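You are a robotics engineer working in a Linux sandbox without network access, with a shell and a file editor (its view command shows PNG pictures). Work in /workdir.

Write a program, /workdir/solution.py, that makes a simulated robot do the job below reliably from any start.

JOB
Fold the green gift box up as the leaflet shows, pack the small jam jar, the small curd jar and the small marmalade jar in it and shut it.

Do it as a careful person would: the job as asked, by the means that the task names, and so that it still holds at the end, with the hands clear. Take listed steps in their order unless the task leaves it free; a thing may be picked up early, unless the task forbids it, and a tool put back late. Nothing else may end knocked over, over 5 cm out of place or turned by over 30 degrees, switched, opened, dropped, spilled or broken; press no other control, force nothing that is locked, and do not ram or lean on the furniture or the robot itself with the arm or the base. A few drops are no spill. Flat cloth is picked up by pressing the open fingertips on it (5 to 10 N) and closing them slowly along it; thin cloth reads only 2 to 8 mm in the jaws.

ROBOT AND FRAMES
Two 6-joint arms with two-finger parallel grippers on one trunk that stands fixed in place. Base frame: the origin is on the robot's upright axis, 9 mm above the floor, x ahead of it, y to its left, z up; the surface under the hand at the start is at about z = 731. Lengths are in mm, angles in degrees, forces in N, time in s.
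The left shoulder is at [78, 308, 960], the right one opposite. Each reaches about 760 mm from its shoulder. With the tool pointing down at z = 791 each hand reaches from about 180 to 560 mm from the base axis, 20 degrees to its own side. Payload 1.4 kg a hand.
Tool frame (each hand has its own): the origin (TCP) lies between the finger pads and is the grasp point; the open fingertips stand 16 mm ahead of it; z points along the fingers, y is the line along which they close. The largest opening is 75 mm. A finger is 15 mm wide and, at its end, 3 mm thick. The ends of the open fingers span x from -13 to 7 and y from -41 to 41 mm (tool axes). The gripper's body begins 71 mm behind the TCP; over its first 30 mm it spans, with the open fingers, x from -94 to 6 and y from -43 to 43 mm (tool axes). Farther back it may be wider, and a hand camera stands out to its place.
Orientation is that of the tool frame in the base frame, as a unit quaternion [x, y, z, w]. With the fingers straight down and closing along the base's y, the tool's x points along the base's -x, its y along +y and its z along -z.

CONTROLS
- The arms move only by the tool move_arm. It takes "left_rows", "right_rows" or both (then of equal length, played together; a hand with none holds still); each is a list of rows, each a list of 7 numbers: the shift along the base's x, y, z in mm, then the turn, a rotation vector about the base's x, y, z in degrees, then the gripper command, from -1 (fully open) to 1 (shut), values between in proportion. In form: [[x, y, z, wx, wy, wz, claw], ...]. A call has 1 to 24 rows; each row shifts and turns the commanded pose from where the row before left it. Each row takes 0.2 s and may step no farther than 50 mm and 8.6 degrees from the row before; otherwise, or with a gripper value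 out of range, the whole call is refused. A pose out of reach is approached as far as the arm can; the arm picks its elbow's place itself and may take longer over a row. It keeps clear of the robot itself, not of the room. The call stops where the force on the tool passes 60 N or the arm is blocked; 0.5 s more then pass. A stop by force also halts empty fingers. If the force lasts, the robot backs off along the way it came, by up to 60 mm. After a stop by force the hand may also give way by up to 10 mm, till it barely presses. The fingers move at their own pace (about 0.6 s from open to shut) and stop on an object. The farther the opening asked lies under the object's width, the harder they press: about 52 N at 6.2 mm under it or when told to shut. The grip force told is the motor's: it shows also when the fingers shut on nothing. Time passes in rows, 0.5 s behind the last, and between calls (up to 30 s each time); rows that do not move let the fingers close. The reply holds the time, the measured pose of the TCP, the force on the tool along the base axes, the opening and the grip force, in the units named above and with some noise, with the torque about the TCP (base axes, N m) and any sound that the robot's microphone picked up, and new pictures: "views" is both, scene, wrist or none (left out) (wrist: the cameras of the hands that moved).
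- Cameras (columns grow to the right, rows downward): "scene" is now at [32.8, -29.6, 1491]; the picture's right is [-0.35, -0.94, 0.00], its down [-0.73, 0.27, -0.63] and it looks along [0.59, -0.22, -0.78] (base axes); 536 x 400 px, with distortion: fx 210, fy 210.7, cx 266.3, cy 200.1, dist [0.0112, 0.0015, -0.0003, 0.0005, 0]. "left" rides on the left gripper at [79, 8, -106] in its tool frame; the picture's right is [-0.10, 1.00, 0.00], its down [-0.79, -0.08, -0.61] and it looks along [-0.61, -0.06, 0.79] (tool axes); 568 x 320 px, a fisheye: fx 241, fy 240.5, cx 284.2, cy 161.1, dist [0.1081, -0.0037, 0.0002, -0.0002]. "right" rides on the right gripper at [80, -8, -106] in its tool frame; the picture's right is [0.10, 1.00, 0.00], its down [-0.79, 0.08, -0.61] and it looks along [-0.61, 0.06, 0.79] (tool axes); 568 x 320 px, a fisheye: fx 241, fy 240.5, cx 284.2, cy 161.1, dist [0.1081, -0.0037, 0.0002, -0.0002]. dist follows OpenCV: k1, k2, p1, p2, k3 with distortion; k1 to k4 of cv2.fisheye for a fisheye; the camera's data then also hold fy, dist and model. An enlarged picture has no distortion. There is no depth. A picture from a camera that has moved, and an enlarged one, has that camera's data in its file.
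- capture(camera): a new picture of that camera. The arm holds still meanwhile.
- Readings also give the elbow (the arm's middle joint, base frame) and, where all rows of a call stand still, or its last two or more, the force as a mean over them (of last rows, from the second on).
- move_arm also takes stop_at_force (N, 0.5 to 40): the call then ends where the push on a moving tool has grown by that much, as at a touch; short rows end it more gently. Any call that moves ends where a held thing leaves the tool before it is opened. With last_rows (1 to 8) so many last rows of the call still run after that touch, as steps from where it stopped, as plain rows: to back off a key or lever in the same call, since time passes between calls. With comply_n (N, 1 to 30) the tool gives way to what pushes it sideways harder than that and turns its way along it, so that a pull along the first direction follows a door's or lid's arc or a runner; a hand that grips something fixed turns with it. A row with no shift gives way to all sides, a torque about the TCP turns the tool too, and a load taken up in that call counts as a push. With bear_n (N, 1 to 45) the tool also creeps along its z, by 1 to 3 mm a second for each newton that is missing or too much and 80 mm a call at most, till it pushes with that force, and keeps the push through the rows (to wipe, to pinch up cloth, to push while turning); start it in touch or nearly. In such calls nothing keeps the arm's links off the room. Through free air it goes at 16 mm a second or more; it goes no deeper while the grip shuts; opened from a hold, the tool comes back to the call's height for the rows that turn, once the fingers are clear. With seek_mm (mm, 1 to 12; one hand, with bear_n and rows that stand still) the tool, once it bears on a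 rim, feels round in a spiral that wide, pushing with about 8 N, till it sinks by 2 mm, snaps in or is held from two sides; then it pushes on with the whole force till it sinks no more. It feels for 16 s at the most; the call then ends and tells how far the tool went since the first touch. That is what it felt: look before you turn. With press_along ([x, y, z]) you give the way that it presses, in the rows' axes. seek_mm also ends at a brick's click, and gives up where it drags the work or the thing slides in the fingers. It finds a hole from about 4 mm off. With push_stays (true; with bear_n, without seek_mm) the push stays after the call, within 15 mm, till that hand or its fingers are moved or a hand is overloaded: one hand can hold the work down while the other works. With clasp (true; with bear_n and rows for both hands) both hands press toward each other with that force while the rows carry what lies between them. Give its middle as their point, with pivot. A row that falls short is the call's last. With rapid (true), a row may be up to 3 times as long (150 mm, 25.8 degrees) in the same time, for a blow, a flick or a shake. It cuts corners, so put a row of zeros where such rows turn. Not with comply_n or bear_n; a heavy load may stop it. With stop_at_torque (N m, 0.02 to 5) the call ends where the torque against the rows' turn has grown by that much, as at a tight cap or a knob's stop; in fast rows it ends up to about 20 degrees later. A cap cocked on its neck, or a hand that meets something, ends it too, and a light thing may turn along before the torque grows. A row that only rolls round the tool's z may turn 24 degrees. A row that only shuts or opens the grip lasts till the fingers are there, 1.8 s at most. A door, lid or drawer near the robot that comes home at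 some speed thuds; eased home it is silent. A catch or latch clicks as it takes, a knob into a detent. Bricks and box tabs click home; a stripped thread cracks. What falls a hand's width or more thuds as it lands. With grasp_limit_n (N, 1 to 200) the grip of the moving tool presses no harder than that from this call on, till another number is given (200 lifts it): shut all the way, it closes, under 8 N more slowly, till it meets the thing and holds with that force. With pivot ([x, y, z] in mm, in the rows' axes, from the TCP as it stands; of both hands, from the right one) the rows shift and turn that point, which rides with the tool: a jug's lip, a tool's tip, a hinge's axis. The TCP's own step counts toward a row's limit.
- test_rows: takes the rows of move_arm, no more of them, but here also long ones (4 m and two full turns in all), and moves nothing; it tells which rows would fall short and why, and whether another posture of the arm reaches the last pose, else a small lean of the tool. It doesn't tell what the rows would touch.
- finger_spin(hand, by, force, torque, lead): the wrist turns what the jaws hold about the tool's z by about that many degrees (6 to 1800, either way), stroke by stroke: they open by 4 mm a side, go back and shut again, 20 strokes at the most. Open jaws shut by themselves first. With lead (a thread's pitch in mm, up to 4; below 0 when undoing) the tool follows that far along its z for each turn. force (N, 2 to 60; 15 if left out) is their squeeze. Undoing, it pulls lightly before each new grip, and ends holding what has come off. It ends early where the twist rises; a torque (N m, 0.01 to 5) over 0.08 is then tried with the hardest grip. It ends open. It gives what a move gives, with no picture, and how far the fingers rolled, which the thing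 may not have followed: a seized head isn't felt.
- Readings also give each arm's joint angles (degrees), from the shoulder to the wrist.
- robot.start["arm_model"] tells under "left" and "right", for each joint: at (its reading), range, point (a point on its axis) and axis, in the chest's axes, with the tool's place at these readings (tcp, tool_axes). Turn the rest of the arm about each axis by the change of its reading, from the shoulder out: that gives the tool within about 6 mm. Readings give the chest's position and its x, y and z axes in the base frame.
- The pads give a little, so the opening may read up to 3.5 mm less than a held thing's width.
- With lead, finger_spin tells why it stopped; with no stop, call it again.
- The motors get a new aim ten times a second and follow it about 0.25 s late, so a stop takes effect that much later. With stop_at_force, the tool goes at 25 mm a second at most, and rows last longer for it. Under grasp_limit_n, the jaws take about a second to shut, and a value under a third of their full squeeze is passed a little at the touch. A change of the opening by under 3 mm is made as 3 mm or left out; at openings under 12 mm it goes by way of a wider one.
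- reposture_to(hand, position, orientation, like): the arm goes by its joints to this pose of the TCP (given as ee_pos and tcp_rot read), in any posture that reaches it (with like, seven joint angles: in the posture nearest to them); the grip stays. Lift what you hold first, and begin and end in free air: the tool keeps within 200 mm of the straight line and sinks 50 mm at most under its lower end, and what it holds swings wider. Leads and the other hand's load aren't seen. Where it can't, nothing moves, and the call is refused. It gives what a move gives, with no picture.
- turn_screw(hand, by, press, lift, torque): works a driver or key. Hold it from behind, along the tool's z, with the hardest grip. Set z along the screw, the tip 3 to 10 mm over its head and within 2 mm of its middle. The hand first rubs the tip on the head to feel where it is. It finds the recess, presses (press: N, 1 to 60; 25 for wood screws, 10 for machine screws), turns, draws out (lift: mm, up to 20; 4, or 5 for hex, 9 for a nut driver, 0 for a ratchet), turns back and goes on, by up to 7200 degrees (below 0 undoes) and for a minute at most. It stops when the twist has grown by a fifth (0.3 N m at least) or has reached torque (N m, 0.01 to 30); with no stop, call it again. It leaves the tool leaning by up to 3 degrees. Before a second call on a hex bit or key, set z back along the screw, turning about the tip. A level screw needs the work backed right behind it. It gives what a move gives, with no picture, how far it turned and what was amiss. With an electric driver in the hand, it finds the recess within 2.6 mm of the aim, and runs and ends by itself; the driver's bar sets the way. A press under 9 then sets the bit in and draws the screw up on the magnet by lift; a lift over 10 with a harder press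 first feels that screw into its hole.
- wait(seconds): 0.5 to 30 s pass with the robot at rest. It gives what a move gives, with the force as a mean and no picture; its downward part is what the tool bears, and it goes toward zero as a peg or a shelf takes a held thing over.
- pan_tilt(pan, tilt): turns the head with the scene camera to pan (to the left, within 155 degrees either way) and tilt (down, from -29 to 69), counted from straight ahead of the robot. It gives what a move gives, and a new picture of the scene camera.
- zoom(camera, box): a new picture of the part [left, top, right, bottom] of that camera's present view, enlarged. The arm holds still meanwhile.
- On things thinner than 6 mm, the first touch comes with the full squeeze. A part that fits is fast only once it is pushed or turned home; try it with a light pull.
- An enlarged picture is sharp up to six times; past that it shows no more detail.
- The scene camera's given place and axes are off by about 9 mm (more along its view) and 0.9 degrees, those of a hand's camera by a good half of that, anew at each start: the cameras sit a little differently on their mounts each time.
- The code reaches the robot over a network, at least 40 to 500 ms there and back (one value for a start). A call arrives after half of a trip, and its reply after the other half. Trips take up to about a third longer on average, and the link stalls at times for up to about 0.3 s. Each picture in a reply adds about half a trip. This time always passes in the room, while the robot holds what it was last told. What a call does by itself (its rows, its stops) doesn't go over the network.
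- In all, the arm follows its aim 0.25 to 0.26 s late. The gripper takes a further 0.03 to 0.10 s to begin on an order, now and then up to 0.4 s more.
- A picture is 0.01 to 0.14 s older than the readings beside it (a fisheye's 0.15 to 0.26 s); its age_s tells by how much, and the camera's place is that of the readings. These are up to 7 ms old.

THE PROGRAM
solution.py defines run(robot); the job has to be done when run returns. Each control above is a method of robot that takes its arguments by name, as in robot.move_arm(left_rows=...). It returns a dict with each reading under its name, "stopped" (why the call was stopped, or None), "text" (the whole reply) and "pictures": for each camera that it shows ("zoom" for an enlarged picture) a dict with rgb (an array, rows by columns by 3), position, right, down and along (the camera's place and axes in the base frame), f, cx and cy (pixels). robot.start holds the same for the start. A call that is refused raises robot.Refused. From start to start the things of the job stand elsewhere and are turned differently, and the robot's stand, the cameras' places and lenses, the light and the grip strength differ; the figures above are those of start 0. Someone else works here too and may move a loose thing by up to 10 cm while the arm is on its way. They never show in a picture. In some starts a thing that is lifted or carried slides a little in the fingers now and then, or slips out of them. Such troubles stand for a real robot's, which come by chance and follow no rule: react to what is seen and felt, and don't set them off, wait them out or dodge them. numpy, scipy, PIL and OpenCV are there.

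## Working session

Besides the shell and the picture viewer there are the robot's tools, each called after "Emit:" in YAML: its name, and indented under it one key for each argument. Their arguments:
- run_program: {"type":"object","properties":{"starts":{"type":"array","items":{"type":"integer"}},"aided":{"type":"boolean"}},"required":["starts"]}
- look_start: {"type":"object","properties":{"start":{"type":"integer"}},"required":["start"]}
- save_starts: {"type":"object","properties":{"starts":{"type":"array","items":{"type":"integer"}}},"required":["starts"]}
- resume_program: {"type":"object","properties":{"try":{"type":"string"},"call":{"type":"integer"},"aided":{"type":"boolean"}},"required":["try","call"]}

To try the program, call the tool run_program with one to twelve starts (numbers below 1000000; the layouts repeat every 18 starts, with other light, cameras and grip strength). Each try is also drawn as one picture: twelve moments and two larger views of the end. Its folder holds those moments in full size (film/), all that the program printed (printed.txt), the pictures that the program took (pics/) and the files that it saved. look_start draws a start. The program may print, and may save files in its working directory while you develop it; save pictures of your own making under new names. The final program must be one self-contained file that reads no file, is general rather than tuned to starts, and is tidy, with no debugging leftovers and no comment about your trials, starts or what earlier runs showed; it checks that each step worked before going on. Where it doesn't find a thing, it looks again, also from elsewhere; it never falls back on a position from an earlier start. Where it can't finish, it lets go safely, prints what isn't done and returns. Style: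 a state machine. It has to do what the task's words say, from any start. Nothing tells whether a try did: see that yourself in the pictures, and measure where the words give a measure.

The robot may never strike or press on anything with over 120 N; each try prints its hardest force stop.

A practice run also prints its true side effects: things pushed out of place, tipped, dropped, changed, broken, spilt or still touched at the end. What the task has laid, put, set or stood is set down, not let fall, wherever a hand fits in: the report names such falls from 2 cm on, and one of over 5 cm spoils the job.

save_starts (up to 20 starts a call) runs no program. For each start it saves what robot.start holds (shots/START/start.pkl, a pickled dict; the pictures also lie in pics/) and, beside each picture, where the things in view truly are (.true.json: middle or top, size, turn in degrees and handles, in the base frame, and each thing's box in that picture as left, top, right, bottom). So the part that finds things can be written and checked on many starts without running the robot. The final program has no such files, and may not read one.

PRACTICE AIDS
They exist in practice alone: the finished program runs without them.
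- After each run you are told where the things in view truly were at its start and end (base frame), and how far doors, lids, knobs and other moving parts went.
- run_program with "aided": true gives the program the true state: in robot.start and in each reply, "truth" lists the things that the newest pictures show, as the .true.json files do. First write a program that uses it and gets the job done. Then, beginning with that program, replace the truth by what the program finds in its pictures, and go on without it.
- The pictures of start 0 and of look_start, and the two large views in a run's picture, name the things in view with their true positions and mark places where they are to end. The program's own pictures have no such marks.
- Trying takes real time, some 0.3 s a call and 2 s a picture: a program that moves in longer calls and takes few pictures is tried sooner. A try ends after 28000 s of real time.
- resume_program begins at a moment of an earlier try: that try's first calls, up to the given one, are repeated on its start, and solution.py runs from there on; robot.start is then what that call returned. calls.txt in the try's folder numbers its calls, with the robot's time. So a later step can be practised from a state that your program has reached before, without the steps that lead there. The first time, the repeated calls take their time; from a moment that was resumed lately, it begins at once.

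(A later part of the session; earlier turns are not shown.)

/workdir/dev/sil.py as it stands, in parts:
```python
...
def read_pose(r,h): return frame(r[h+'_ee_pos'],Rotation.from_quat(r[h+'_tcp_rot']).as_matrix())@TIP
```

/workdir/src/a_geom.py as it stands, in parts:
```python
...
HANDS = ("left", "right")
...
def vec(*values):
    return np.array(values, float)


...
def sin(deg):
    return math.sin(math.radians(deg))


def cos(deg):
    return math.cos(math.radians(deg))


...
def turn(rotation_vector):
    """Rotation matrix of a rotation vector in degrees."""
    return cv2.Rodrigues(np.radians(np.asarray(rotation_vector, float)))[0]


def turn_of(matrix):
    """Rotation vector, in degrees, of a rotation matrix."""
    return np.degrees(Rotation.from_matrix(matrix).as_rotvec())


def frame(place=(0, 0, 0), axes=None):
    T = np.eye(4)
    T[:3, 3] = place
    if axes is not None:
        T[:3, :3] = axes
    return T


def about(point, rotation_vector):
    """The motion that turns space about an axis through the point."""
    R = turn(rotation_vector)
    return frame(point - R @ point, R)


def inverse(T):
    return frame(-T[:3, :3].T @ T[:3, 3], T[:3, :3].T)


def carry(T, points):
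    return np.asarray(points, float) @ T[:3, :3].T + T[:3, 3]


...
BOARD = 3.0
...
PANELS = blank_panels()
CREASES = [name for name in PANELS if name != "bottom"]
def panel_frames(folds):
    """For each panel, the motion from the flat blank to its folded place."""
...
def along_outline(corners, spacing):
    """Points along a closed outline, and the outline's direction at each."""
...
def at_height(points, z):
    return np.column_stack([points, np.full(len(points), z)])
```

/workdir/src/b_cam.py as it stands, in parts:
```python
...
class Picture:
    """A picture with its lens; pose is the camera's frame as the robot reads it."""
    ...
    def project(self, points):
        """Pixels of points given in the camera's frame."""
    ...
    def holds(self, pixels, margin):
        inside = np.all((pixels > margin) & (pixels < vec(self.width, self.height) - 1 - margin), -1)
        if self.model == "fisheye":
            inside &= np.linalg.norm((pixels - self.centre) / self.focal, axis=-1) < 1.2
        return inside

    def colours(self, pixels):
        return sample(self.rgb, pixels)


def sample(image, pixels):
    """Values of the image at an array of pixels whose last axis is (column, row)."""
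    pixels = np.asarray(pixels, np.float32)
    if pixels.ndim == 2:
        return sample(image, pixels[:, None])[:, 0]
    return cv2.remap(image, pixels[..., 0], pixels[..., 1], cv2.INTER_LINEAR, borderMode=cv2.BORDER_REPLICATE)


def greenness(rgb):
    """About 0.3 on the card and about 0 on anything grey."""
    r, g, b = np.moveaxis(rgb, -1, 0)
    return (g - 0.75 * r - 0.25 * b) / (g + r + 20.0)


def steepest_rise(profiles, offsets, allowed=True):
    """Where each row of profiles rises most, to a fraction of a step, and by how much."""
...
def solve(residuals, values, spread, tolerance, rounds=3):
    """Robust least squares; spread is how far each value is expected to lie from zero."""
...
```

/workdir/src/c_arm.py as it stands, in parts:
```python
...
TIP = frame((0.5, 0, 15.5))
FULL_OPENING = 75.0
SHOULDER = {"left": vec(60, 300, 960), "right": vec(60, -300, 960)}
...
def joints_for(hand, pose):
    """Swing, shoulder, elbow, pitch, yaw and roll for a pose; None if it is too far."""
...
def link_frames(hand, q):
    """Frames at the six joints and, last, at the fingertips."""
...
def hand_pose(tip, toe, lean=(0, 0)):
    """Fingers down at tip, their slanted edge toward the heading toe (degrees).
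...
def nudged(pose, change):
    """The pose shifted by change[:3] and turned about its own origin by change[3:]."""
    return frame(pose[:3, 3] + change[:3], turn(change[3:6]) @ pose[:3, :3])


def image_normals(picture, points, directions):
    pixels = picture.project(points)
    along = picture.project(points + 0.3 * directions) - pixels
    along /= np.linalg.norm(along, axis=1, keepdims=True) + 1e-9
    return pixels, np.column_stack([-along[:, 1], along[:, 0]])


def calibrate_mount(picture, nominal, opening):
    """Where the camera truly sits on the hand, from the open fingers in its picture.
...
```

```bash
cd /workdir; python3 - <<'EOF'
import pickle
for f in ('src/a_geom.py','src/b_cam.py','src/c_arm.py','dev/sil.py'): exec(open(f).read())
st,log=pickle.load(open('runs/005_start1/log.pkl','rb'))
B=frame([438,-99,742],turn(-97*Z));h='left'
p=Picture(st['pictures'][h]);N=inverse(read_pose(st,h))@p.pose;E,s=calibrate_mount(p,N,75)
p=Picture(log[-1][2]['pictures'][h])
cam,_,cnt,med,C=fit_box(p,inverse(B)@p.pose@inverse(N)@E)
T=cam@inverse(E);print(cnt,med,T[:3,3],carry(T,[[6,0,0],[-6,0,0]]))
EOF
cat > src/d_see.py <<'EOF'


# ---------------------------------------------------------------- the box in pictures

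def dense_outline(corners):
    corners = np.asarray(corners, float)
    return np.concatenate([np.linspace(a, b, max(1, int(np.linalg.norm(b - a) / 8)), endpoint=False)
                           for a, b in zip(corners, np.roll(corners, -1, 0))])


RIMS = {name: along_outline(panel[3], 4.0) for name, panel in PANELS.items()}
FACES = {name: dense_outline(panel[3]) for name, panel in PANELS.items()}


def box_mask(picture, view, frames, scale=2):
    """The box drawn into the picture; view takes box points to the camera's frame."""
    mask = np.zeros((picture.height * scale, picture.width * scale), np.uint8)
    for name, T in frames.items():
        for z in (0, BOARD / 2, BOARD):
            pixels = (picture.project(carry(view @ T, at_height(FACES[name], z))) + 0.5) * scale - 0.5
            cv2.fillPoly(mask, [np.round(pixels * 8).astype(np.int32)], 1, shift=3)
    return mask


def silhouette(picture, view, folds):
    """Rows of: panel number, point on the flat blank, its pixel, outward normal in the picture."""
    frames = panel_frames(folds)
    mask = box_mask(picture, view, frames).astype(np.float32)
    rows = []
    for number, (name, T) in enumerate(frames.items()):
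        points, directions = RIMS[name]
        V = view @ T
        under, normals = image_normals(picture, carry(V, at_height(points, 0)),
                                       at_height(directions, 0) @ V[:3, :3].T)
        over = picture.project(carry(V, at_height(points, BOARD)))
        middle = (under + over) / 2
        step = normals * (abs(((over - under) * normals).sum(1, keepdims=True)) / 2 + 2)
        ahead = sample(mask, (middle + step) * 2 + 0.5) > 0.5
        behind = sample(mask, (middle - step) * 2 + 0.5) > 0.5
        normals = np.where(ahead[:, None], -normals, normals)
        upper = ((over - under) * normals).sum(1) > 0
        pixels = np.where(upper[:, None], over, under)
        free = sample(mask, (pixels + 5 * normals) * 2 + 0.5) < 0.5
        keep = (ahead != behind) & free & picture.holds(pixels, 4)
        rows.append(np.column_stack([np.full(len(points), number), points, upper * BOARD,
                                     pixels, normals])[keep])
    return np.concatenate(rows)


def find_card_edges(picture, pixels, normals, reach):
    """Along each normal, the place where green card gives way to something lighter."""
    offsets = np.arange(-reach - 6, reach + 2.1, 0.5)
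    rgb = picture.colours(pixels[:, None] + offsets[:, None] * normals[:, None])
    green = greenness(rgb) > 0.12
    inside = np.roll(green, 4, 1) | np.roll(green, 8, 1) | np.roll(green, 12, 1)
    found, strength = steepest_rise(rgb[..., 0], offsets,
                                    inside & ~np.roll(green, -4, 1) & (abs(offsets) <= reach))
    return pixels + found[:, None] * normals, strength > 50


def fit_box(picture, camera, folds, free, prior, reaches):
    """Fits the camera's pose in the box frame, and the free folds, to the box's outline.

    prior is the covariance of these unknowns. Returns their change, its covariance and
    the numbers of outline points that fit and that were looked for.
    """
    root = np.linalg.cholesky(prior)

    def state(values):
        change = root @ values
        return (inverse(nudged(camera, change)),
                {**folds, **{name: folds[name] + d for name, d in zip(free, change[6:])}})

    values = np.zeros(len(prior))
    for reach in reaches:
        rows = silhouette(picture, *state(values))
        sought = len(rows)
        if not sought:
            return np.zeros(len(prior)), prior, 0, 0
        seen, found = find_card_edges(picture, rows[:, 4:6], rows[:, 6:8], reach)
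        rows, seen = rows[found], seen[found]

        def residuals(v):
            view, angles = state(v)
            T = np.array(list(panel_frames(angles).values()))[rows[:, 0].astype(int)]
            points = np.einsum("nij,nj->ni", T[:, :3, :3], rows[:, 1:4]) + T[:, :3, 3]
            return ((picture.project(carry(view, points)) - seen) * rows[:, 6:8]).sum(1)

        values, covariance = solve(residuals, values, np.full(len(values), 0.4), max(0.6, reach / 5), 2)
    fitting = int(np.sum(abs(residuals(values)) < 1.2))
    return root @ values, root @ covariance @ root.T / 0.4 ** 2, fitting, sought
EOF
cat > src/e_rig.py <<'EOF'


# ---------------------------------------------------------------- where things truly are

class Estimate:
    """Kalman filter over the box's place, each arm's errors and the head camera's error."""

    BOX = slice(0, 4)  # x, y, table height, heading
    PART = {"left": slice(4, 22), "right": slice(22, 40), "scene": slice(40, 46)}
    # joint offsets, sag of three joints, fingertip shift, shoulder shift, shoulder turn
    ARM_SPREAD = [1, 1, 1, 3, 3, 3] + [0.7] * 3 + [1.2] * 3 + [7] * 3 + [0.6] * 3

    def __init__(self):
        self.values = np.zeros(46)
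        self.covariance = np.diag(vec(0, 0, 12, 0, *self.ARM_SPREAD * 2, 6, 6, 8, 0.6, 0.6, 0.6) ** 2)

    def box(self, values=None):
        x, y, z, angle = (self.values if values is None else values)[self.BOX]
        return frame((x, y, z), turn(angle * Z))

    def box_may_have_moved(self, shift, angle):
        self.covariance[self.BOX, self.BOX] += np.diag(vec(shift, shift, 0, angle) ** 2)

    def true_pose(self, part, read, values=None):
        """The true pose of a hand, or of the head camera, that is read as given."""
        e = (self.values if values is None else values)[self.PART[part]]
        if part == "scene":
            return nudged(read, e)
        q = joints_for(part, read)
        if q is None:
            return read
        links = link_frames(part, q)
        hand = (links[5][:3, 3] + links[6][:3, 3]) / 2
        across = links[0][:3, 0]
        levers = [(hand - links[joint][:3, 3]) @ across / 400 for joint in (1, 2, 3)]
        q = q + e[:6] + vec(0, *(e[6:9] * levers), 0, 0)
        return frame(e[12:15]) @ about(SHOULDER[part], e[15:18]) @ link_frames(part, q)[-1] @ frame(e[9:12])

    def reading_for(self, hand, pose):
        """The reading at which the hand truly has the pose."""
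        read = pose
        for _ in range(3):
            read = nudged(read, difference(pose, self.true_pose(hand, read)))
        return read

    def update(self, view_of, slack, fit):
        """Takes in a picture. view_of(values) is its camera in the box frame, slack the
        part of that which the filter doesn't model, and fit(camera, prior) the fit."""
        camera = view_of(self.values)
        jacobian = np.column_stack([difference(view_of(self.values + 0.01 * step), camera) / 0.01
                                    for step in np.eye(len(self.values))])
        prior = jacobian @ self.covariance @ jacobian.T + np.diag(slack ** 2)
        change, covariance = fit(camera, prior)
        gain = self.covariance @ jacobian.T @ np.linalg.inv(prior)
        self.values = self.values + gain @ change
        self.covariance = self.covariance - gain @ (prior - covariance) @ gain.T
        return nudged(camera, change)


def difference(pose, other):
    """The change that nudges other to pose."""
    return np.r_[pose[:3, 3] - other[:3, 3], turn_of(pose[:3, :3] @ other[:3, :3].T)]


def between(a, b, share):
    return nudged(a, share * difference(b, a))


# ---------------------------------------------------------------- the robot

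class Rig:
    """The robot, moved and watched in the frame of the box."""

    def __init__(self, robot):
        self.robot = robot
        self.reply = robot.start
        self.estimate = Estimate()
        self.folds = dict.fromkeys(CREASES, 0.0)
        self.aim = {hand: self.reading(hand) for hand in HANDS}
        self.opening = {hand: self.width(hand) for hand in HANDS}
        self.trim = {hand: np.zeros(6) for hand in HANDS}
        self.nominal_mount, self.mount = {}, {}
        for hand in HANDS:
            picture = Picture(robot.start["pictures"][hand])
            self.nominal_mount[hand] = inverse(self.reading(hand)) @ picture.pose
            self.mount[hand], _ = calibrate_mount(picture, self.nominal_mount[hand], self.width(hand))

    def call(self, control, **arguments):
        reply = getattr(self.robot, control)(**arguments)
        if "left_ee_pos" in reply:
            self.reply = reply
        return reply

    def reading(self, hand):
        axes = Rotation.from_quat(self.reply[f"{hand}_tcp_rot"]).as_matrix()
        return frame(self.reply[f"{hand}_ee_pos"], axes) @ TIP

    def width(self, hand):
        return self.reply[f"{hand}_grip_width"]

    def force(self, hand):
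        return self.box[:3, :3].T @ self.reply.get(f"{hand}_mean force", self.reply[f"{hand}_force"])

    @property
    def box(self):
        return self.estimate.box()

    def pose(self, hand, read=None):
        """The hand's true pose in the box frame."""
        read = self.reading(hand) if read is None else read
        return inverse(self.box) @ nudged(self.estimate.true_pose(hand, read), self.trim[hand])

    def aimed(self, hand):
        return self.pose(hand, self.aim[hand])

    def reading_for(self, hand, pose):
        return self.estimate.reading_for(hand, nudged(self.box @ pose, -self.trim[hand]))

    def move(self, speed=150.0, rest=0, **arguments):
        """Moves each named hand through its list of poses (box frame), or of (pose, opening).

        The hands' lists are played together; other arguments go to move_arm.
        """
        paths = {hand: arguments.pop(hand) for hand in HANDS if hand in arguments}
        paths = {hand: path if isinstance(path, list) else [path] for hand, path in paths.items()}
        rows = {hand: [] for hand in paths}
        for index in range(max(map(len, paths.values()))):
            legs, count = {}, 1
            for hand, path in paths.items():
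                stop = path[index] if index < len(path) else None
                pose, opening = stop if isinstance(stop, tuple) else (stop, self.opening[hand])
                goal = self.aim[hand] if pose is None else self.reading_for(hand, pose)
                legs[hand] = (self.aim[hand], goal, self.opening[hand], opening)
                change = difference(goal, self.aim[hand])
                count = max(count, math.ceil(np.linalg.norm(change[:3]) / (0.2 * speed)),
                            math.ceil(np.linalg.norm(change[3:]) / min(8.0, speed / 12)))
                self.aim[hand], self.opening[hand] = goal, opening
            for hand, (a, b, was, now) in legs.items():
                tools = [between(a, b, i / count) @ inverse(TIP) for i in range(count + 1)]
                rows[hand] += [[*difference(tools[i + 1], tools[i]), claw(was + (now - was) * (i + 1) / count)]
                               for i in range(count)]
        for hand in rows:
            rows[hand] += [[0] * 6 + [claw(self.opening[hand])]] * rest
        for first in range(0, len(next(iter(rows.values()))), 24):
            part = {f"{hand}_rows": np.round(r[first:first + 24], 4).tolist() for hand, r in rows.items()}
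            reply = self.call("move_arm", **part, **arguments)
            if reply["stopped"] or "out of reach" in reply["text"]:
                self.aim.update({hand: self.reading(hand) for hand in rows})
                return False
        return True

    def look(self, hand, free=(), doubt=15.0, reaches=(14, 8, 4, 2.5), loaded=False):
        """Looks with a hand's camera and corrects the hand's pose and the free folds."""
        picture = Picture(self.call("capture", camera=hand)["pictures"][hand])
        read = picture.pose @ inverse(self.nominal_mount[hand])
        estimate, counts = self.estimate, []

        def view_of(values):
            return inverse(estimate.box(values)) @ estimate.true_pose(hand, read, values) @ self.mount[hand]

        def fit(camera, prior):
            whole = np.diag(np.full(6 + len(free), doubt ** 2))
            whole[:6, :6] = prior
            change, covariance, *found = fit_box(picture, camera, self.folds, free, whole, reaches)
            counts.extend(found)
            for name, d in zip(free, change[6:]):
                self.folds[name] += d
            return change[:6], covariance[:6, :6]

        slack = vec(0.8, 0.8, 0.5, 0.15, 0.15, 0.15) * (4 if loaded else 1)
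        camera = estimate.update(view_of, slack, fit)
        self.trim[hand] = difference(self.box @ camera @ inverse(self.mount[hand]), estimate.true_pose(hand, read))
        return counts


def claw(opening):
    return float(np.clip(1 - 2 * opening / FULL_OPENING, -1, 1))
EOF
cat > dev/h.py <<'EOF'

import pickle, copy, os
np.set_printoptions(precision=1,suppress=True,linewidth=200)
def tname(n):
    n=n.replace('green gift box','').strip().replace('wall top','top').replace(' wall','').replace('lid wing','wing').replace('tuck ','')
    return n
SHORT=lambda n:''.join(w[0] for w in n.split()) if ' ' in n else n
class Dev(Rig):
    def __init__(s,robot,state=None):
        s.robot=robot;s.n=0;s.T={};s.states={};s.pics=[]
        if state:
            S=pickle.load(open('/workdir/runs/'+state[0]+'/states.pkl','rb'))
            s.n=state[1];s.__dict__.update(unpack(S[s.n]));s.reply=robot.start
        else:
            Rig.__init__(s,robot);s.take(robot.start)
            T=s.T[''];s.estimate.values[:4]=[*T['centre'][:2],T['centre'][2]-1.5,T['yaw']];s.estimate.box_may_have_moved(1,.5);s.estimate.covariance[2,2]=1
    def take(s,r):
        s.fresh={tname(t['name']):t for t in r.get('truth',[])};s.T.update(s.fresh)
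    def call(s,control,**a):
        r=Rig.call(s,control,**a);s.n+=1;s.take(r)
        odd=[l for l in r['text'].split('\n') if not l.startswith(('time_s','left_','right_','chest','head','left joints','right joints')) and control=='move_arm']
        if odd or r.get('stopped'): print('  !',s.n,r.get('stopped'),' | '.join(odd)[:220])
        return r
    def mark(s,tag=''):
        s.states[s.n]=pack({k:v for k,v in s.__dict__.items() if k not in('robot','states','pics','reply','n')})
        pickle.dump(s.states,open('states.pkl','wb'));print('MARK',s.n,tag)
    def tfolds(s):
        for k,t in s.fresh.items():
            if 'now' in t: s.folds[k]=t['now']
    def rep(s,tag,*hands,cam=None):
        if cam: s.call('capture',camera=cam)
        s.tfolds();b=s.T['']
        print(s.n,tag,*[f"{h[0].upper()}{s.pose(h)[:3,3]} F{s.force(h).round()} w{s.width(h):.0f}" for h in hands],'box',*[f'{x:.0f}' for x in b['centre']+[b['yaw']]],f"t{b['tilt']}" if b.get('tilt') else '',' '.join(f"{SHORT(k)}={t['now']:.0f}" for k,t in s.fresh.items() if abs(t.get('now',0))>0.9))
    def settle(s,h,P,n=2):
        for i in range(n):
            e=difference(P,s.pose(h))
            if np.linalg.norm(e[:3])<.8: break
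            s.move(**{h:nudged(s.aimed(h),e*.8)},rest=1)
def pack(d):
    d=dict(d);d['estimate']=dict(d['estimate'].__dict__);return copy.deepcopy(d)
def unpack(d):
    e=Estimate();e.__dict__.update(d['estimate']);d['estimate']=e;return d
EOF
cat > dev/mk.sh <<'EOF'
#!/bin/bash
cd /workdir; cat src/[a-e]_*.py dev/h.py "$@" > solution.py; python3 -m py_compile solution.py
EOF
chmod +x dev/mk.sh
cat > dev/e6.py <<'EOF'
def run(robot):
    r=Dev(robot)
    L=lambda z:hand_pose([-30,0,z],0,(-25,0))
    R=lambda v,z,l=-35:hand_pose([50,v,z],180,(0,l))
    r.move(left=(L(90),0),right=(hand_pose([150,-120,150],120),0),rest=2);print(r.look('left',reaches=(30,20,12,6,3)))
    r.move(left=L(25),rest=2);print(r.look('left'));r.rep('L','left')
    r.move(left=L(0),speed=40);r.move(left=L(-30),speed=60,rest=2);r.rep('L','left');print(r.look('left',loaded=True));r.rep('L','left')
    r.move(right=R(-125,80),rest=2);print(r.look('right',reaches=(30,20,12,6,3)))
    r.move(right=R(-125,15),rest=2);print(r.look('right'));r.rep('R','right')
    r.mark()
    for v,z in ((-122,5),(-122,-2),(-114,-2),(-108,-2),(-108,3),(-108,8),(-106,15),(-103,22),(-98,30)):
        r.move(right=R(v,z),speed=30,rest=1);r.look('right',loaded=True,free=['front']);r.rep(f'{v},{z}','right')
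EOF
dev/mk.sh dev/e6.py
```

```text
213 0.10097538839706807 [-55.47292252   2.05728648   5.21938012] [[-60.87509332   1.23388109   2.74176956]
 [-50.07075171   2.88069187   7.69699068]]
```

Emit:
run_program:
  starts: [4]
  aided: true

```text
start 4: the program ran to its end; ended at 24 s after 29 calls; force stops 0; side effects: preserves box is still touched; picture: runs/008_start4/film.png
truly, at the start (base frame, mm): green gift box middle [460.0, -85.0, 741.0], turned -88.0 degrees; small jam jar middle [441.0, 240.0, 760.0], turned -112.0 degrees; green gift box inside top [464.0, -85.0, 743.0], turned -88.0 degrees; small curd jar middle [686.0, 21.0, 760.0], turned 138.0 degrees; small marmalade jar middle [667.0, -355.0, 760.0], turned 85.0 degrees; green gift box left front ear middle [376.0, 25.0, 741.0], turned to -0.0 degrees (shut 90.0, open 0.0); green gift box left inner wall middle [455.0, 109.0, 741.0], turned to -0.0 degrees (shut 90.0, open 0.0); green gift box left wall top middle [456.0, 75.0, 741.0], turned to -0.0 degrees (shut 90.0, open 0.0); green gift box left outer wall middle [457.0, 40.0, 741.0], turned to 0.0 degrees (shut 90.0, open 0.0); green gift box right front ear middle [382.0, -200.0, 741.0], turned to -0.0 degrees (shut 90.0, open 0.0); green gift box front wall middle [378.0, -87.0, 741.0], turned to 0.0 degrees (shut 90.0, open 0.0); green gift box right outer wall middle [464.0, -210.0, 741.0], turned to 0.0 degrees (shut 90.0, open 0.0); green gift box right wall top middle [465.0, -245.0, 741.0], turned to -0.0 degrees (shut 90.0, open 0.0); green gift box left back ear middle [539.0, 30.0, 741.0], turned to 0.0 degrees (shut 90.0, open 0.0); green gift box right inner wall middle [466.0, -279.0, 741.0],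 turned to -0.0 degrees (shut 90.0, open 0.0); green gift box right back ear middle [545.0, -195.0, 741.0], turned to 0.0 degrees (shut 90.0, open 0.0)
truly, at the end (base frame, mm): green gift box middle [461.0, -85.0, 741.0], turned -88.0 degrees; small jam jar middle [441.0, 240.0, 760.0], turned -112.0 degrees; green gift box inside top [465.0, -85.0, 743.0], turned -88.0 degrees; small curd jar middle [686.0, 21.0, 760.0], turned 138.0 degrees; small marmalade jar middle [667.0, -355.0, 760.0], turned 85.0 degrees; green gift box front wall middle [378.0, -87.0, 741.0], turned to 0.0 degrees (shut 90.0, open 0.0); green gift box right front ear middle [382.0, -200.0, 741.0], turned to -0.0 degrees (shut 90.0, open 0.0); green gift box left outer wall middle [457.0, 40.0, 741.0], turned to 0.0 degrees (shut 90.0, open 0.0); green gift box back wall middle [544.0, -83.0, 741.0], turned to 0.0 degrees (shut 90.0, open 0.0); green gift box left back ear middle [539.0, 29.0, 741.0], turned to 0.0 degrees (shut 90.0, open 0.0); green gift box left front ear middle [376.0, 25.0, 741.0], turned to 0.0 degrees (shut 90.0, open 0.0); green gift box left wall top middle [456.0, 75.0, 741.0], turned to -0.0 degrees (shut 90.0, open 0.0); green gift box right outer wall middle [464.0, -210.0, 741.0], turned to 0.0 degrees (shut 90.0, open 0.0); green gift box left inner wall middle [455.0, 109.0, 741.0], turned to -0.0 degrees (shut 90.0, open 0.0); green gift box right wall top middle [465.0, -245.0, 741.0], turned to -0.0 degrees (shut 90.0, open 0.0); green gift box lid middle [625.0, -81.0, 741.0], turned to -0.0 degrees (shut 90.0, open 0.0)
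truly, parts that move: green gift box left front ear turns from 90 (shut) to 0 (open) degrees: -0 at the start, -0 to -0 on the way, 0 at the end; green gift box left inner wall turns from 90 (shut) to 0 (open) degrees: -0 at the start, -0 to -0 on the way, -0 at the end; green gift box left wall top turns from 90 (shut) to 0 (open) degrees: -0 at the start, -0 to -0 on the way, -0 at the end; green gift box left outer wall turns from 90 (shut) to 0 (open) degrees: 0 at the start, 0 to 0 on the way, 0 at the end; green gift box right front ear turns from 90 (shut) to 0 (open) degrees: -0 at the start, -0 to -0 on the way, -0 at the end; green gift box front wall turns from 90 (shut) to 0 (open) degrees: 0 at the start, 0 to 0 on the way, 0 at the end; green gift box right outer wall turns from 90 (shut) to 0 (open) degrees: 0 at the start, 0 to 0 on the way, 0 at the end; green gift box right wall top turns from 90 (shut) to 0 (open) degrees: -0 at the start, -0 to -0 on the way, -0 at the end
[212, 246]
[179, 251]
4 L L[-30.1   0.6  29.9] F[-1. -2.  1.] w0 box 460 -85 741 -88  
6 L L[-29.    0.9   3. ] F[-4. -4. 11.] w0 box 460 -85 741 -88  
[167, 252]
7 L L[-29.6   1.6   4.4] F[-4. -4. 11.] w0 box 460 -85 741 -88  
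[154, 299]
[151, 278]
11 R R[  48.5 -122.1   16.7] F[0. 1. 1.] w0 box 460 -85 741 -88  
MARK 11 
13 -122,5 R[  48.7 -123.1    5.4] F[-2.  1. -1.] w0 box 461 -85 741 -88  
15 -122,-2 R[  49.  -121.6    0.3] F[-1. -3.  3.] w0 box 461 -85 741 -88  
17 -114,-2 R[  50.9 -117.2    0.3] F[ 2. -3.  3.] w0 box 461 -85 741 -88  
19 -108,-2 R[  51.  -115.9    0.1] F[ 0. -7.  7.] w0 box 461 -85 741 -88  
21 -108,3 R[  50.8 -116.    -0. ] F[-2. -4.  2.] w0 box 461 -85 741 -88  
23 -108,8 R[  54.5 -112.9    4.4] F[ 0.  0. -1.] w0 box 461 -85 741 -88  
25 -106,15 R[  52.3 -108.4   12.6] F[-1. -0. -1.] w0 box 461 -85 741 -88  
27 -103,22 R[  50.6 -105.1   19.2] F[ 1. -1. -1.] w0 box 461 -85 741 -88  
29 -98,30 R[ 50.1 -99.9  27.3] F[-1. -1. -2.] w0 box 461 -85 741 -88
```

```bash
cd /workdir; cat > dev/e7.py <<'EOF'
def run(robot):
    r=Dev(robot,('008_start4',11))
    def R(v,z,l,op):
        P=hand_pose([50,v,z],180,(0,l))
        s=np.sign(P[1,1])
        return P@frame((0,s*op/2,0))
    for l,op,N in ((-12,0,5),(-12,40,5),(-25,40,5)):
        r.move(right=[(R(-122,20,l,op),op)],rest=3);r.look('right')
        r.move(right=R(-120,-1,l,op),speed=30,rest=1);r.look('right');r.rep('down','right')
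        r.move(right=R(-112,-1,l,op),speed=30,rest=1);r.rep('in','right')
        a=list(r.box[:3,1])
        r.move(right=[None],rest=5,bear_n=N,press_along=a);r.rep('bear','right',cam='right')
        r.aim['right']=r.reading('right')
        r.move(right=nudged(r.aimed('right'),vec(0,0,18,0,0,0)),speed=15,rest=1,bear_n=N,press_along=a);r.rep('up','right',cam='right')
        r.aim['right']=r.reading('right')
        if r.folds['front']>5: break
        r.move(right=nudged(r.aimed('right'),vec(0,-10,10,0,0,0)))
    r.mark()
EOF
dev/mk.sh dev/e7.py
```

```text
(no output)
```

Emit:
resume_program:
  try: "runs/008_start4"
  call: 11
  aided: true

```text
start 4: the program ran to its end; ended at 40 s after 30 calls; force stops 0; side effects: preserves box is still touched; picture: runs/009_start4/film.png
truly, at the start (base frame, mm): green gift box middle [460.0, -85.0, 741.0], turned -88.0 degrees; small jam jar middle [441.0, 240.0, 760.0], turned -112.0 degrees; green gift box inside top [464.0, -85.0, 743.0], turned -88.0 degrees; small curd jar middle [686.0, 21.0, 760.0], turned 138.0 degrees; small marmalade jar middle [667.0, -355.0, 760.0], turned 85.0 degrees; green gift box left front ear middle [376.0, 25.0, 741.0], turned to -0.0 degrees (shut 90.0, open 0.0); green gift box left inner wall middle [455.0, 109.0, 741.0], turned to -0.0 degrees (shut 90.0, open 0.0); green gift box left wall top middle [456.0, 75.0, 741.0], turned to -0.0 degrees (shut 90.0, open 0.0); green gift box left outer wall middle [457.0, 40.0, 741.0], turned to 0.0 degrees (shut 90.0, open 0.0); green gift box right front ear middle [382.0, -200.0, 741.0], turned to -0.0 degrees (shut 90.0, open 0.0); green gift box front wall middle [378.0, -87.0, 741.0], turned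 to 0.0 degrees (shut 90.0, open 0.0); green gift box right outer wall middle [464.0, -210.0, 741.0], turned to 0.0 degrees (shut 90.0, open 0.0); green gift box right wall top middle [465.0, -245.0, 741.0], turned to -0.0 degrees (shut 90.0, open 0.0); green gift box left back ear middle [539.0, 30.0, 741.0], turned to 0.0 degrees (shut 90.0, open 0.0); green gift box right inner wall middle [466.0, -279.0, 741.0], turned to -0.0 degrees (shut 90.0, open 0.0); green gift box right back ear middle [545.0, -195.0, 741.0], turned to 0.0 degrees (shut 90.0, open 0.0)
truly, at the end (base frame, mm): green gift box middle [461.0, -85.0, 741.0], turned -88.0 degrees; small jam jar middle [441.0, 240.0, 760.0], turned -112.0 degrees; green gift box inside top [465.0, -85.0, 743.0], turned -88.0 degrees; small curd jar middle [686.0, 21.0, 760.0], turned 138.0 degrees; small marmalade jar middle [667.0, -355.0, 760.0], turned 85.0 degrees; green gift box front wall middle [378.0, -88.0, 741.0], turned to 0.0 degrees (shut 90.0, open 0.0); green gift box right front ear middle [382.0, -200.0, 741.0], turned to 0.0 degrees (shut 90.0, open 0.0); green gift box left outer wall middle [457.0, 40.0, 741.0], turned to 0.0 degrees (shut 90.0, open 0.0); green gift box back wall middle [544.0, -83.0, 741.0], turned to 0.0 degrees (shut 90.0, open 0.0); green gift box right outer wall middle [464.0, -210.0, 741.0], turned to 0.0 degrees (shut 90.0, open 0.0); green gift box left back ear middle [539.0, 29.0, 741.0], turned to 0.0 degrees (shut 90.0, open 0.0); green gift box left front ear middle [376.0, 25.0, 741.0], turned to 0.0 degrees (shut 90.0, open 0.0); green gift box left wall top middle [456.0, 75.0, 741.0], turned to -0.0 degrees (shut 90.0, open 0.0); green gift box right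 wall top middle [465.0, -245.0, 741.0], turned to -0.0 degrees (shut 90.0, open 0.0); green gift box left inner wall middle [455.0, 108.0, 741.0], turned to -0.0 degrees (shut 90.0, open 0.0); green gift box right back ear middle [545.0, -196.0, 741.0], turned to 0.0 degrees (shut 90.0, open 0.0)
truly, parts that move: green gift box left front ear turns from 90 (shut) to 0 (open) degrees: -0 at the start, -0 to -0 on the way, 0 at the end; green gift box left inner wall turns from 90 (shut) to 0 (open) degrees: -0 at the start, -0 to -0 on the way, -0 at the end; green gift box left wall top turns from 90 (shut) to 0 (open) degrees: -0 at the start, -0 to -0 on the way, -0 at the end; green gift box left outer wall turns from 90 (shut) to 0 (open) degrees: 0 at the start, 0 to 0 on the way, 0 at the end; green gift box right front ear turns from 90 (shut) to 0 (open) degrees: -0 at the start, -0 to -0 on the way, 0 at the end; green gift box front wall turns from 90 (shut) to 0 (open) degrees: 0 at the start, 0 to 1.3 on the way, 0 at the end; green gift box right outer wall turns from 90 (shut) to 0 (open) degrees: 0 at the start, 0 to 0 on the way, 0 at the end; green gift box right wall top turns from 90 (shut) to 0 (open) degrees: -0 at the start, -0 to -0 on the way, -0 at the end
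15 down R[  49.1 -119.1    0.7] F[-0.  0.  0.] w0 box 461 -85 741 -88  
16 in R[  51.  -115.8   -0.5] F[ 1. -1.  1.] w0 box 461 -85 741 -88  
18 bear R[  51.8 -115.    -1.2] F[ 2. -6.  3.] w0 box 461 -85 741 -88  
20 up R[ 48.4 -86.4  15.1] F[ 1. -2. -1.] w0 box 461 -85 741 -88  front=1
25 down R[ 50.  -95.8   7. ] F[-0.  0.  1.] w40 box 461 -85 741 -88  front=1
26 in R[ 51.2 -93.5   5. ] F[ 1. -1.  1.] w40 box 461 -85 741 -88  
28 bear R[ 52.3 -92.7   2.8] F[ 2. -6.  2.] w40 box 461 -85 741 -88  
  ! 29 None right hand out of reach, approached as far as the arm can: row 1 (row 1: the arm would meet the robot's body; short by 1.0 mm and 0.0 degrees)
30 up R[ 52.4 -92.5   3.2] F[ 1. -5.  2.] w40 box 461 -85 741 -88  
35 down R[ 47.  -86.6  13.2] F[ 1. -0.  1.] w40 box 461 -85 741 -88  
36 in R[ 48.9 -80.5  12.9] F[ 1. -2.  1.] w40 box 461 -85 741 -88  
38 bear R[ 48.4 -68.8  12.6] F[ 2. -4.  3.] w40 box 461 -85 741 -88  
40 up R[ 47.4 -43.9  28.6] F[ 0. -2.  0.] w40 box 461 -85 741 -88  
MARK 41
```

```bash
cd /workdir; cat >> dev/h.py <<'EOF'
def sync(r,*hands):
    for h in hands:
        r.move(**{h:[None]},rest=3);r.aim[h]=r.reading(h)
EOF
cat > dev/e7.py <<'EOF'
def run(robot):
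    r=Dev(robot,('008_start4',11))
    L=lambda z:hand_pose([-75,10,z],0,(-25,0))
    r.move(left=[hand_pose([-30,0,20],0,(-25,0)),L(20),L(-30)],speed=80)
    def R(v,z,l,op):
        P=hand_pose([70,v,z],180,(0,l))
        s=np.sign(P[1,1])
        return P@frame((0,s*op/2,0))
    for l,op,N,sp in ((-12,40,5,15),(-25,40,5,15),(-12,40,10,15),(-12,0,10,15)):
        r.move(right=[(R(-122,20,l,op),op)],rest=3);sync(r,'right');r.look('right');r.settle('right',R(-122,20,l,op))
        r.move(right=R(-120,-1,l,op),speed=30,rest=1);r.look('right');r.rep('down','right')
        r.move(right=R(-112,-1,l,op),speed=30,rest=1);r.rep('in','right')
        a=list(r.box[:3,1])
        r.move(right=[None],rest=5,bear_n=N,press_along=a);r.rep('bear','right',cam='right')
        for i in range(4):
            r.call('move_arm',right_rows=[[0,0,1.5,0,0,0,claw(op)]]*3,bear_n=N,press_along=a);r.rep('up','right',cam='right')
            if r.pose('right')[1,3]>R(-100,0,l,op)[1,3]:break
        r.aim['right']=r.reading('right')
        if r.folds['front']>5: break
        r.move(right=nudged(r.aimed('right'),vec(0,-15,15,0,0,0)));sync(r,'right')
    r.mark()
EOF
dev/mk.sh dev/e7.py
```

```text
(no output)
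```

Emit:
resume_program:
  try: "runs/008_start4"
  call: 11
  aided: true

```text
start 4: the program ran to its end; ended at 75 s after 68 calls; force stops 0; side effects: preserves box is still touched; picture: runs/010_start4/film.png
truly, at the start (base frame, mm): green gift box middle [460.0, -85.0, 741.0], turned -88.0 degrees; small jam jar middle [441.0, 240.0, 760.0], turned -112.0 degrees; green gift box inside top [464.0, -85.0, 743.0], turned -88.0 degrees; small curd jar middle [686.0, 21.0, 760.0], turned 138.0 degrees; small marmalade jar middle [667.0, -355.0, 760.0], turned 85.0 degrees; green gift box left front ear middle [376.0, 25.0, 741.0], turned to -0.0 degrees (shut 90.0, open 0.0); green gift box left inner wall middle [455.0, 109.0, 741.0], turned to -0.0 degrees (shut 90.0, open 0.0); green gift box left wall top middle [456.0, 75.0, 741.0], turned to -0.0 degrees (shut 90.0, open 0.0); green gift box left outer wall middle [457.0, 40.0, 741.0], turned to 0.0 degrees (shut 90.0, open 0.0); green gift box right front ear middle [382.0, -200.0, 741.0], turned to -0.0 degrees (shut 90.0, open 0.0); green gift box front wall middle [378.0, -87.0, 741.0], turned to 0.0 degrees (shut 90.0, open 0.0); green gift box right outer wall middle [464.0, -210.0, 741.0], turned to 0.0 degrees (shut 90.0, open 0.0); green gift box right wall top middle [465.0, -245.0, 741.0], turned to -0.0 degrees (shut 90.0, open 0.0); green gift box left back ear middle [539.0, 30.0, 741.0], turned to 0.0 degrees (shut 90.0, open 0.0); green gift box right inner wall middle [466.0, -279.0, 741.0], turned to -0.0 degrees (shut 90.0, open 0.0); green gift box right back ear middle [545.0, -195.0, 741.0], turned to 0.0 degrees (shut 90.0, open 0.0)
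truly, at the end (base frame, mm): green gift box middle [473.0, -89.0, 741.0], turned -82.0 degrees; green gift box inside top [477.0, -88.0, 743.0], turned -82.0 degrees; small curd jar middle [685.0, 40.0, 760.0], turned 139.0 degrees; small marmalade jar middle [667.0, -355.0, 760.0], turned 85.0 degrees; green gift box left outer wall middle [455.0, 35.0, 741.0], turned to 0.0 degrees (shut 90.0, open 0.0); green gift box front wall middle [391.0, -100.0, 742.0], turned to 0.5 degrees (shut 90.0, open 0.0); green gift box right front ear middle [407.0, -212.0, 742.0], turned to -0.0 degrees (shut 90.0, open 0.0); green gift box left back ear middle [538.0, 34.0, 741.0], turned to 0.0 degrees (shut 90.0, open 0.0); green gift box left wall top middle [451.0, 69.0, 741.0], turned to -0.0 degrees (shut 90.0, open 0.0); green gift box left front ear middle [376.0, 11.0, 742.0], turned to 0.0 degrees (shut 90.0, open 0.0); green gift box back wall middle [555.0, -78.0, 741.0], turned to 0.0 degrees (shut 90.0, open 0.0); green gift box left inner wall middle [446.0, 103.0, 741.0], turned to -0.0 degrees (shut 90.0, open 0.0); green gift box right outer wall middle [490.0, -213.0, 741.0], turned to -0.0 degrees (shut 90.0, open 0.0); green gift box left lid wing middle [621.0, 38.0, 741.0], turned to 0.0 degrees (shut 90.0, open 0.0); green gift box right wall top middle [495.0, -247.0, 741.0], turned to 0.0 degrees (shut 90.0, open 0.0); green gift box lid middle [636.0, -66.0, 741.0], turned to -0.0 degrees (shut 90.0, open 0.0)
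truly, parts that move: green gift box left front ear turns from 90 (shut) to 0 (open) degrees: -0 at the start, -0 to -0 on the way, 0 at the end; green gift box left inner wall turns from 90 (shut) to 0 (open) degrees: -0 at the start, -0 to -0 on the way, -0 at the end; green gift box left wall top turns from 90 (shut) to 0 (open) degrees: -0 at the start, -0 to -0 on the way, -0 at the end; green gift box left outer wall turns from 90 (shut) to 0 (open) degrees: 0 at the start, 0 to 0 on the way, 0 at the end; green gift box right front ear turns from 90 (shut) to 0 (open) degrees: -0 at the start, -0 to -0 on the way, -0 at the end; green gift box front wall turns from 90 (shut) to 0 (open) degrees: 0 at the start, 0 to 1.2 on the way, 0.5 at the end; green gift box right outer wall turns from 90 (shut) to 0 (open) degrees: 0 at the start, 0 to 0 on the way, -0 at the end; green gift box right wall top turns from 90 (shut) to 0 (open) degrees: -0 at the start, -0 to -0 on the way, 0 at the end
19 down R[  70.6 -101.7    3.5] F[ 0. -1.  1.] w40 box 461 -85 741 -88  
20 in R[ 70.2 -94.8   3.3] F[ 0. -1.  1.] w40 box 461 -85 741 -88  
22 bear R[ 70.7 -93.4   2.5] F[ 1. -6.  3.] w40 box 461 -85 741 -88  
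24 up R[ 71.5 -92.2   2.9] F[ 0. -3.  0.] w40 box 461 -85 741 -88  
26 up R[ 74.1 -89.6   5.1] F[-0. -2. -1.] w40 box 463 -86 741 -87  front=1
28 up R[ 67.4 -65.   15.2] F[ 1. -2.  0.] w40 box 463 -86 741 -87  front=1
37 down R[  67.1 -100.8   11. ] F[-1.  0.  1.] w40 box 463 -86 741 -87  front=1
38 in R[ 69.  -95.2   9.2] F[ 1. -1.  1.] w40 box 463 -86 741 -87  front=1
40 bear R[ 69.5 -93.5   8.5] F[ 1. -6.  4.] w40 box 463 -86 741 -87  
42 up R[ 70.2 -92.4   8.7] F[ 1. -4.  1.] w40 box 463 -86 741 -87  front=1
44 up R[ 72.1 -90.7   9.2] F[ 0. -3.  0.] w40 box 464 -87 741 -87  front=1
46 up R[ 69.6 -74.3  17.2] F[-0.  1. -0.] w40 box 464 -87 741 -87  
55 down R[ 70.4 -98.3   3.9] F[-1. -1.  2.] w40 box 464 -87 741 -87  
56 in R[ 71.  -97.7   3.5] F[ 1. -4.  4.] w40 box 464 -87 741 -87  
58 bear R[ 71.4 -90.9   2. ] F[ 1. -7.  5.] w40 box 464 -87 741 -87  
60 up R[ 73.6 -87.2   2.2] F[ 2. -6. -0.] w40 box 466 -87 741 -86  
62 up R[ 76.7 -82.3   2.5] F[ 1. -5.  0.] w40 box 469 -88 741 -84  
64 up R[ 68.3 -52.7  12. ] F[-1. -0.  0.] w40 box 471 -89 741 -83  
72 down R[  67.6 -118.3    2.1] F[0. 1. 1.] w0 box 472 -89 741 -83  
73 in R[  66.8 -110.7    2. ] F[ 0. -2.  0.] w0 box 472 -89 741 -83  
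75 bear R[  70.  -100.    -0.6] F[ 2. -6.  2.] w0 box 472 -89 741 -83  
77 up R[ 71.8 -98.    0.3] F[-0. -6.  0.] w0 box 473 -89 741 -82  
MARK 79
```

```bash
cd /workdir; cat > dev/e8.py <<'EOF'
def run(robot):
    r=Dev(robot,('008_start4',11))
    r.move(right=hand_pose([110,-150,120],150,(0,-20)))
    for i in range(4):
        r.move(left=nudged(r.aimed('left'),vec(0,-20,0,0,0,0)),speed=40,rest=1);r.rep('drag','left',cam='scene')
    T=r.T[''];r.estimate.values[[0,1,3]]=[*T['centre'][:2],T['yaw']];r.estimate.box_may_have_moved(1,.5)
    R=lambda v,z,l=-45:hand_pose([55,v,z],180,(0,l))
    r.move(right=R(-135,40),rest=2);print(r.look('right'));r.mark()
    r.move(right=[R(-135,-22),R(-103,-22)],speed=50,rest=2);r.rep('under','right',cam='right')
    def A(a,l,rad=50): return R(-51.5-rad*cos(a)-4*sin(a),1.5+rad*sin(a)-4*cos(a),l)
    for a in (-10,0,10,20,30):
        r.move(right=A(a,-55),speed=40,rest=3);r.rep(f'a{a}','right',cam='scene')
    r.move(right=A(-10,-55),speed=40,rest=3);r.rep(f'back','right',cam='scene')
    for top in (60,90,110,130):
        r.move(right=[A(a,-55) for a in range(0,top+1,10)],speed=60,rest=3);r.rep(f'a{top}','right',cam='scene')
        r.move(right=[A(a,-55) for a in range(top,-1,-10)],speed=60,rest=3);r.rep(f'back','right',cam='scene')
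    r.call('wait',seconds=20);r.rep(f'wait','right',cam='scene')
    r.mark()
EOF
dev/mk.sh dev/e8.py
```

```text
(no output)
```

Emit:
resume_program:
  try: "runs/008_start4"
  call: 11
  aided: true

```text
start 4: the program ran to its end; ended at 67 s after 43 calls; force stops 0; side effects: preserves box is still touched; picture: runs/011_start4/film.png
truly, at the start (base frame, mm): green gift box middle [460.0, -85.0, 741.0], turned -88.0 degrees; small jam jar middle [441.0, 240.0, 760.0], turned -112.0 degrees; green gift box inside top [464.0, -85.0, 743.0], turned -88.0 degrees; small curd jar middle [686.0, 21.0, 760.0], turned 138.0 degrees; small marmalade jar middle [667.0, -355.0, 760.0], turned 85.0 degrees; green gift box left front ear middle [376.0, 25.0, 741.0], turned to -0.0 degrees (shut 90.0, open 0.0); green gift box left inner wall middle [455.0, 109.0, 741.0], turned to -0.0 degrees (shut 90.0, open 0.0); green gift box left wall top middle [456.0, 75.0, 741.0], turned to -0.0 degrees (shut 90.0, open 0.0); green gift box left outer wall middle [457.0, 40.0, 741.0], turned to 0.0 degrees (shut 90.0, open 0.0); green gift box right front ear middle [382.0, -200.0, 741.0], turned to -0.0 degrees (shut 90.0, open 0.0); green gift box front wall middle [378.0, -87.0, 741.0], turned to 0.0 degrees (shut 90.0, open 0.0); green gift box right outer wall middle [464.0, -210.0, 741.0], turned to 0.0 degrees (shut 90.0, open 0.0); green gift box right wall top middle [465.0, -245.0, 741.0], turned to -0.0 degrees (shut 90.0, open 0.0); green gift box left back ear middle [539.0, 30.0, 741.0], turned to 0.0 degrees (shut 90.0, open 0.0); green gift box right inner wall middle [466.0, -279.0, 741.0], turned to -0.0 degrees (shut 90.0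, open 0.0); green gift box right back ear middle [545.0, -195.0, 741.0], turned to 0.0 degrees (shut 90.0, open 0.0)
truly, at the end (base frame, mm): green gift box middle [459.0, -86.0, 741.0], turned -88.0 degrees; small curd jar middle [686.0, 21.0, 760.0], turned 138.0 degrees; small marmalade jar middle [667.0, -355.0, 760.0], turned 85.0 degrees; green gift box front wall middle [376.0, -88.0, 741.0], turned to 0.0 degrees (shut 90.0, open 0.0); green gift box right front ear middle [381.0, -201.0, 741.0], turned to 0.0 degrees (shut 90.0, open 0.0); green gift box right outer wall middle [463.0, -211.0, 741.0], turned to 0.0 degrees (shut 90.0, open 0.0); green gift box left outer wall middle [455.0, 39.0, 741.0], turned to 0.0 degrees (shut 90.0, open 0.0); green gift box left front ear middle [374.0, 24.0, 741.0], turned to 0.0 degrees (shut 90.0, open 0.0); green gift box back wall middle [542.0, -83.0, 741.0], turned to 0.0 degrees (shut 90.0, open 0.0); green gift box right wall top middle [464.0, -246.0, 741.0], turned to -0.0 degrees (shut 90.0, open 0.0); green gift box left wall top middle [454.0, 74.0, 741.0], turned to -0.0 degrees (shut 90.0, open 0.0); green gift box left back ear middle [537.0, 29.0, 741.0], turned to 0.0 degrees (shut 90.0, open 0.0); green gift box right back ear middle [544.0, -196.0, 741.0], turned to 0.0 degrees (shut 90.0, open 0.0); green gift box right inner wall middle [465.0, -279.0, 741.0], turned to -0.0 degrees (shut 90.0, open 0.0); green gift box left inner wall middle [453.0, 108.0, 741.0], turned to -0.0 degrees (shut 90.0, open 0.0); green gift box lid middle [623.0, -81.0, 741.0], turned to -0.0 degrees (shut 90.0, open 0.0)
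truly, parts that move: green gift box left front ear turns from 90 (shut) to 0 (open) degrees: -0 at the start, -0 to -0 on the way, 0 at the end; green gift box left inner wall turns from 90 (shut) to 0 (open) degrees: -0 at the start, -0 to -0 on the way, -0 at the end; green gift box left wall top turns from 90 (shut) to 0 (open) degrees: -0 at the start, -0 to -0 on the way, -0 at the end; green gift box left outer wall turns from 90 (shut) to 0 (open) degrees: 0 at the start, 0 to 0 on the way, 0 at the end; green gift box right front ear turns from 90 (shut) to 0 (open) degrees: -0 at the start, -0 to -0 on the way, 0 at the end; green gift box front wall turns from 90 (shut) to 0 (open) degrees: 0 at the start, 0 to 0 on the way, 0 at the end; green gift box right outer wall turns from 90 (shut) to 0 (open) degrees: 0 at the start, 0 to 0 on the way, 0 at the end; green gift box right wall top turns from 90 (shut) to 0 (open) degrees: -0 at the start, -0 to -0 on the way, -0 at the end
meet the robot's body; short by 7.0 mm and 2.0 degrees)
30 a10 R[  56.5 -136.3    6.3] F[ 1. -0.  1.] w0 box 459 -86 741 -88  
  ! 31 None right hand out of reach, approached as far as the arm can: row 1 (row 1: the arm would meet the robot's body; short by 6.0 mm and 2.0 degrees)
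32 a20 R[  55.4 -134.9    6.3] F[-0. -0.  1.] w0 box 459 -86 741 -88  
34 a30 R[ 53.5 -97.8  22.8] F[ 0. -1.  2.] w0 box 459 -86 741 -88  
  ! 35 None right hand out of reach, approached as far as the arm can: row 4 (row 4: the arm would meet the robot's body; short by 6.0 mm and 0.0 degrees)
36 back R[ 53.6 -98.1   5.6] F[ 0. -1.  2.] w0 box 459 -86 741 -88  
  ! 37 None right hand out of reach, approached as far as the arm can: row 1 (row 1: the arm would meet the robot's body; short by 9.0 mm and 1.0 degrees)
38 a60 R[ 53.6 -98.1   5.6] F[0. 0. 2.] w0 box 459 -86 741 -88  
  ! 39 None right hand out of reach, approached as far as the arm can: row 9 (row 9: the arm would meet the robot's body; short by 8.0 mm and 0.0 degrees)
40 back R[ 57.  -99.6  11.6] F[-0. -0.  2.] w0 box 459 -86 741 -88  
  ! 41 None right hand out of reach, approached as far as the arm can: row 1 (row 1: the arm would meet the robot's body; short by 7.0 mm and 0.0 degrees)
42 a90 R[ 57.  -99.6  11.6] F[0. 0. 0.] w0 box 459 -86 741 -88  
  ! 43 None right hand out of reach, approached as far as the arm can: row 14 (row 14: the arm would meet the robot's body; short by 8.0 mm and 0.0 degrees)
44 back R[ 54.1 -99.1  14.5] F[0. 0. 2.] w0 box 459 -86 741 -88  
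  ! 45 None right hand out of reach, approached as far as the arm can: row 1 (row 1: the arm would meet the robot's body; short by 8.0 mm and 0.0 degrees)
46 a110 R[ 54.1 -99.1  14.5] F[-0.  1.  1.] w0 box 459 -86 741 -88  
  ! 47 None right hand out of reach, approached as far as the arm can: row 7 (row 7: the arm would meet the other arm; short by 5.0 mm and 0.0 degrees)
48 back R[ 55.1 -44.1  44.5] F[-1. -0. -2.] w0 box 459 -86 741 -88  
  ! 49 None right hand out of reach, approached as far as the arm can: row 7 (row 7: the arm would meet the robot's body; short by 7.0 mm and 0.0 degrees)
50 a130 R[ 55.  -92.6   5.4] F[ 1. -0. -0.] w0 box 459 -86 741 -88  
  ! 51 None right hand out of reach, approached as far as the arm can: row 7 (row 7: the arm would meet the other arm; short by 9.0 mm and 0.0 degrees)
52 back R[ 54.9 -36.2  33.5] F[ 1. -0.  2.] w0 box 459 -86 741 -88  
54 wait R[ 56.1 -35.7  33.7] F[ 1. -2.  0.] w0 box 459 -86 741 -88  
MARK 54
```

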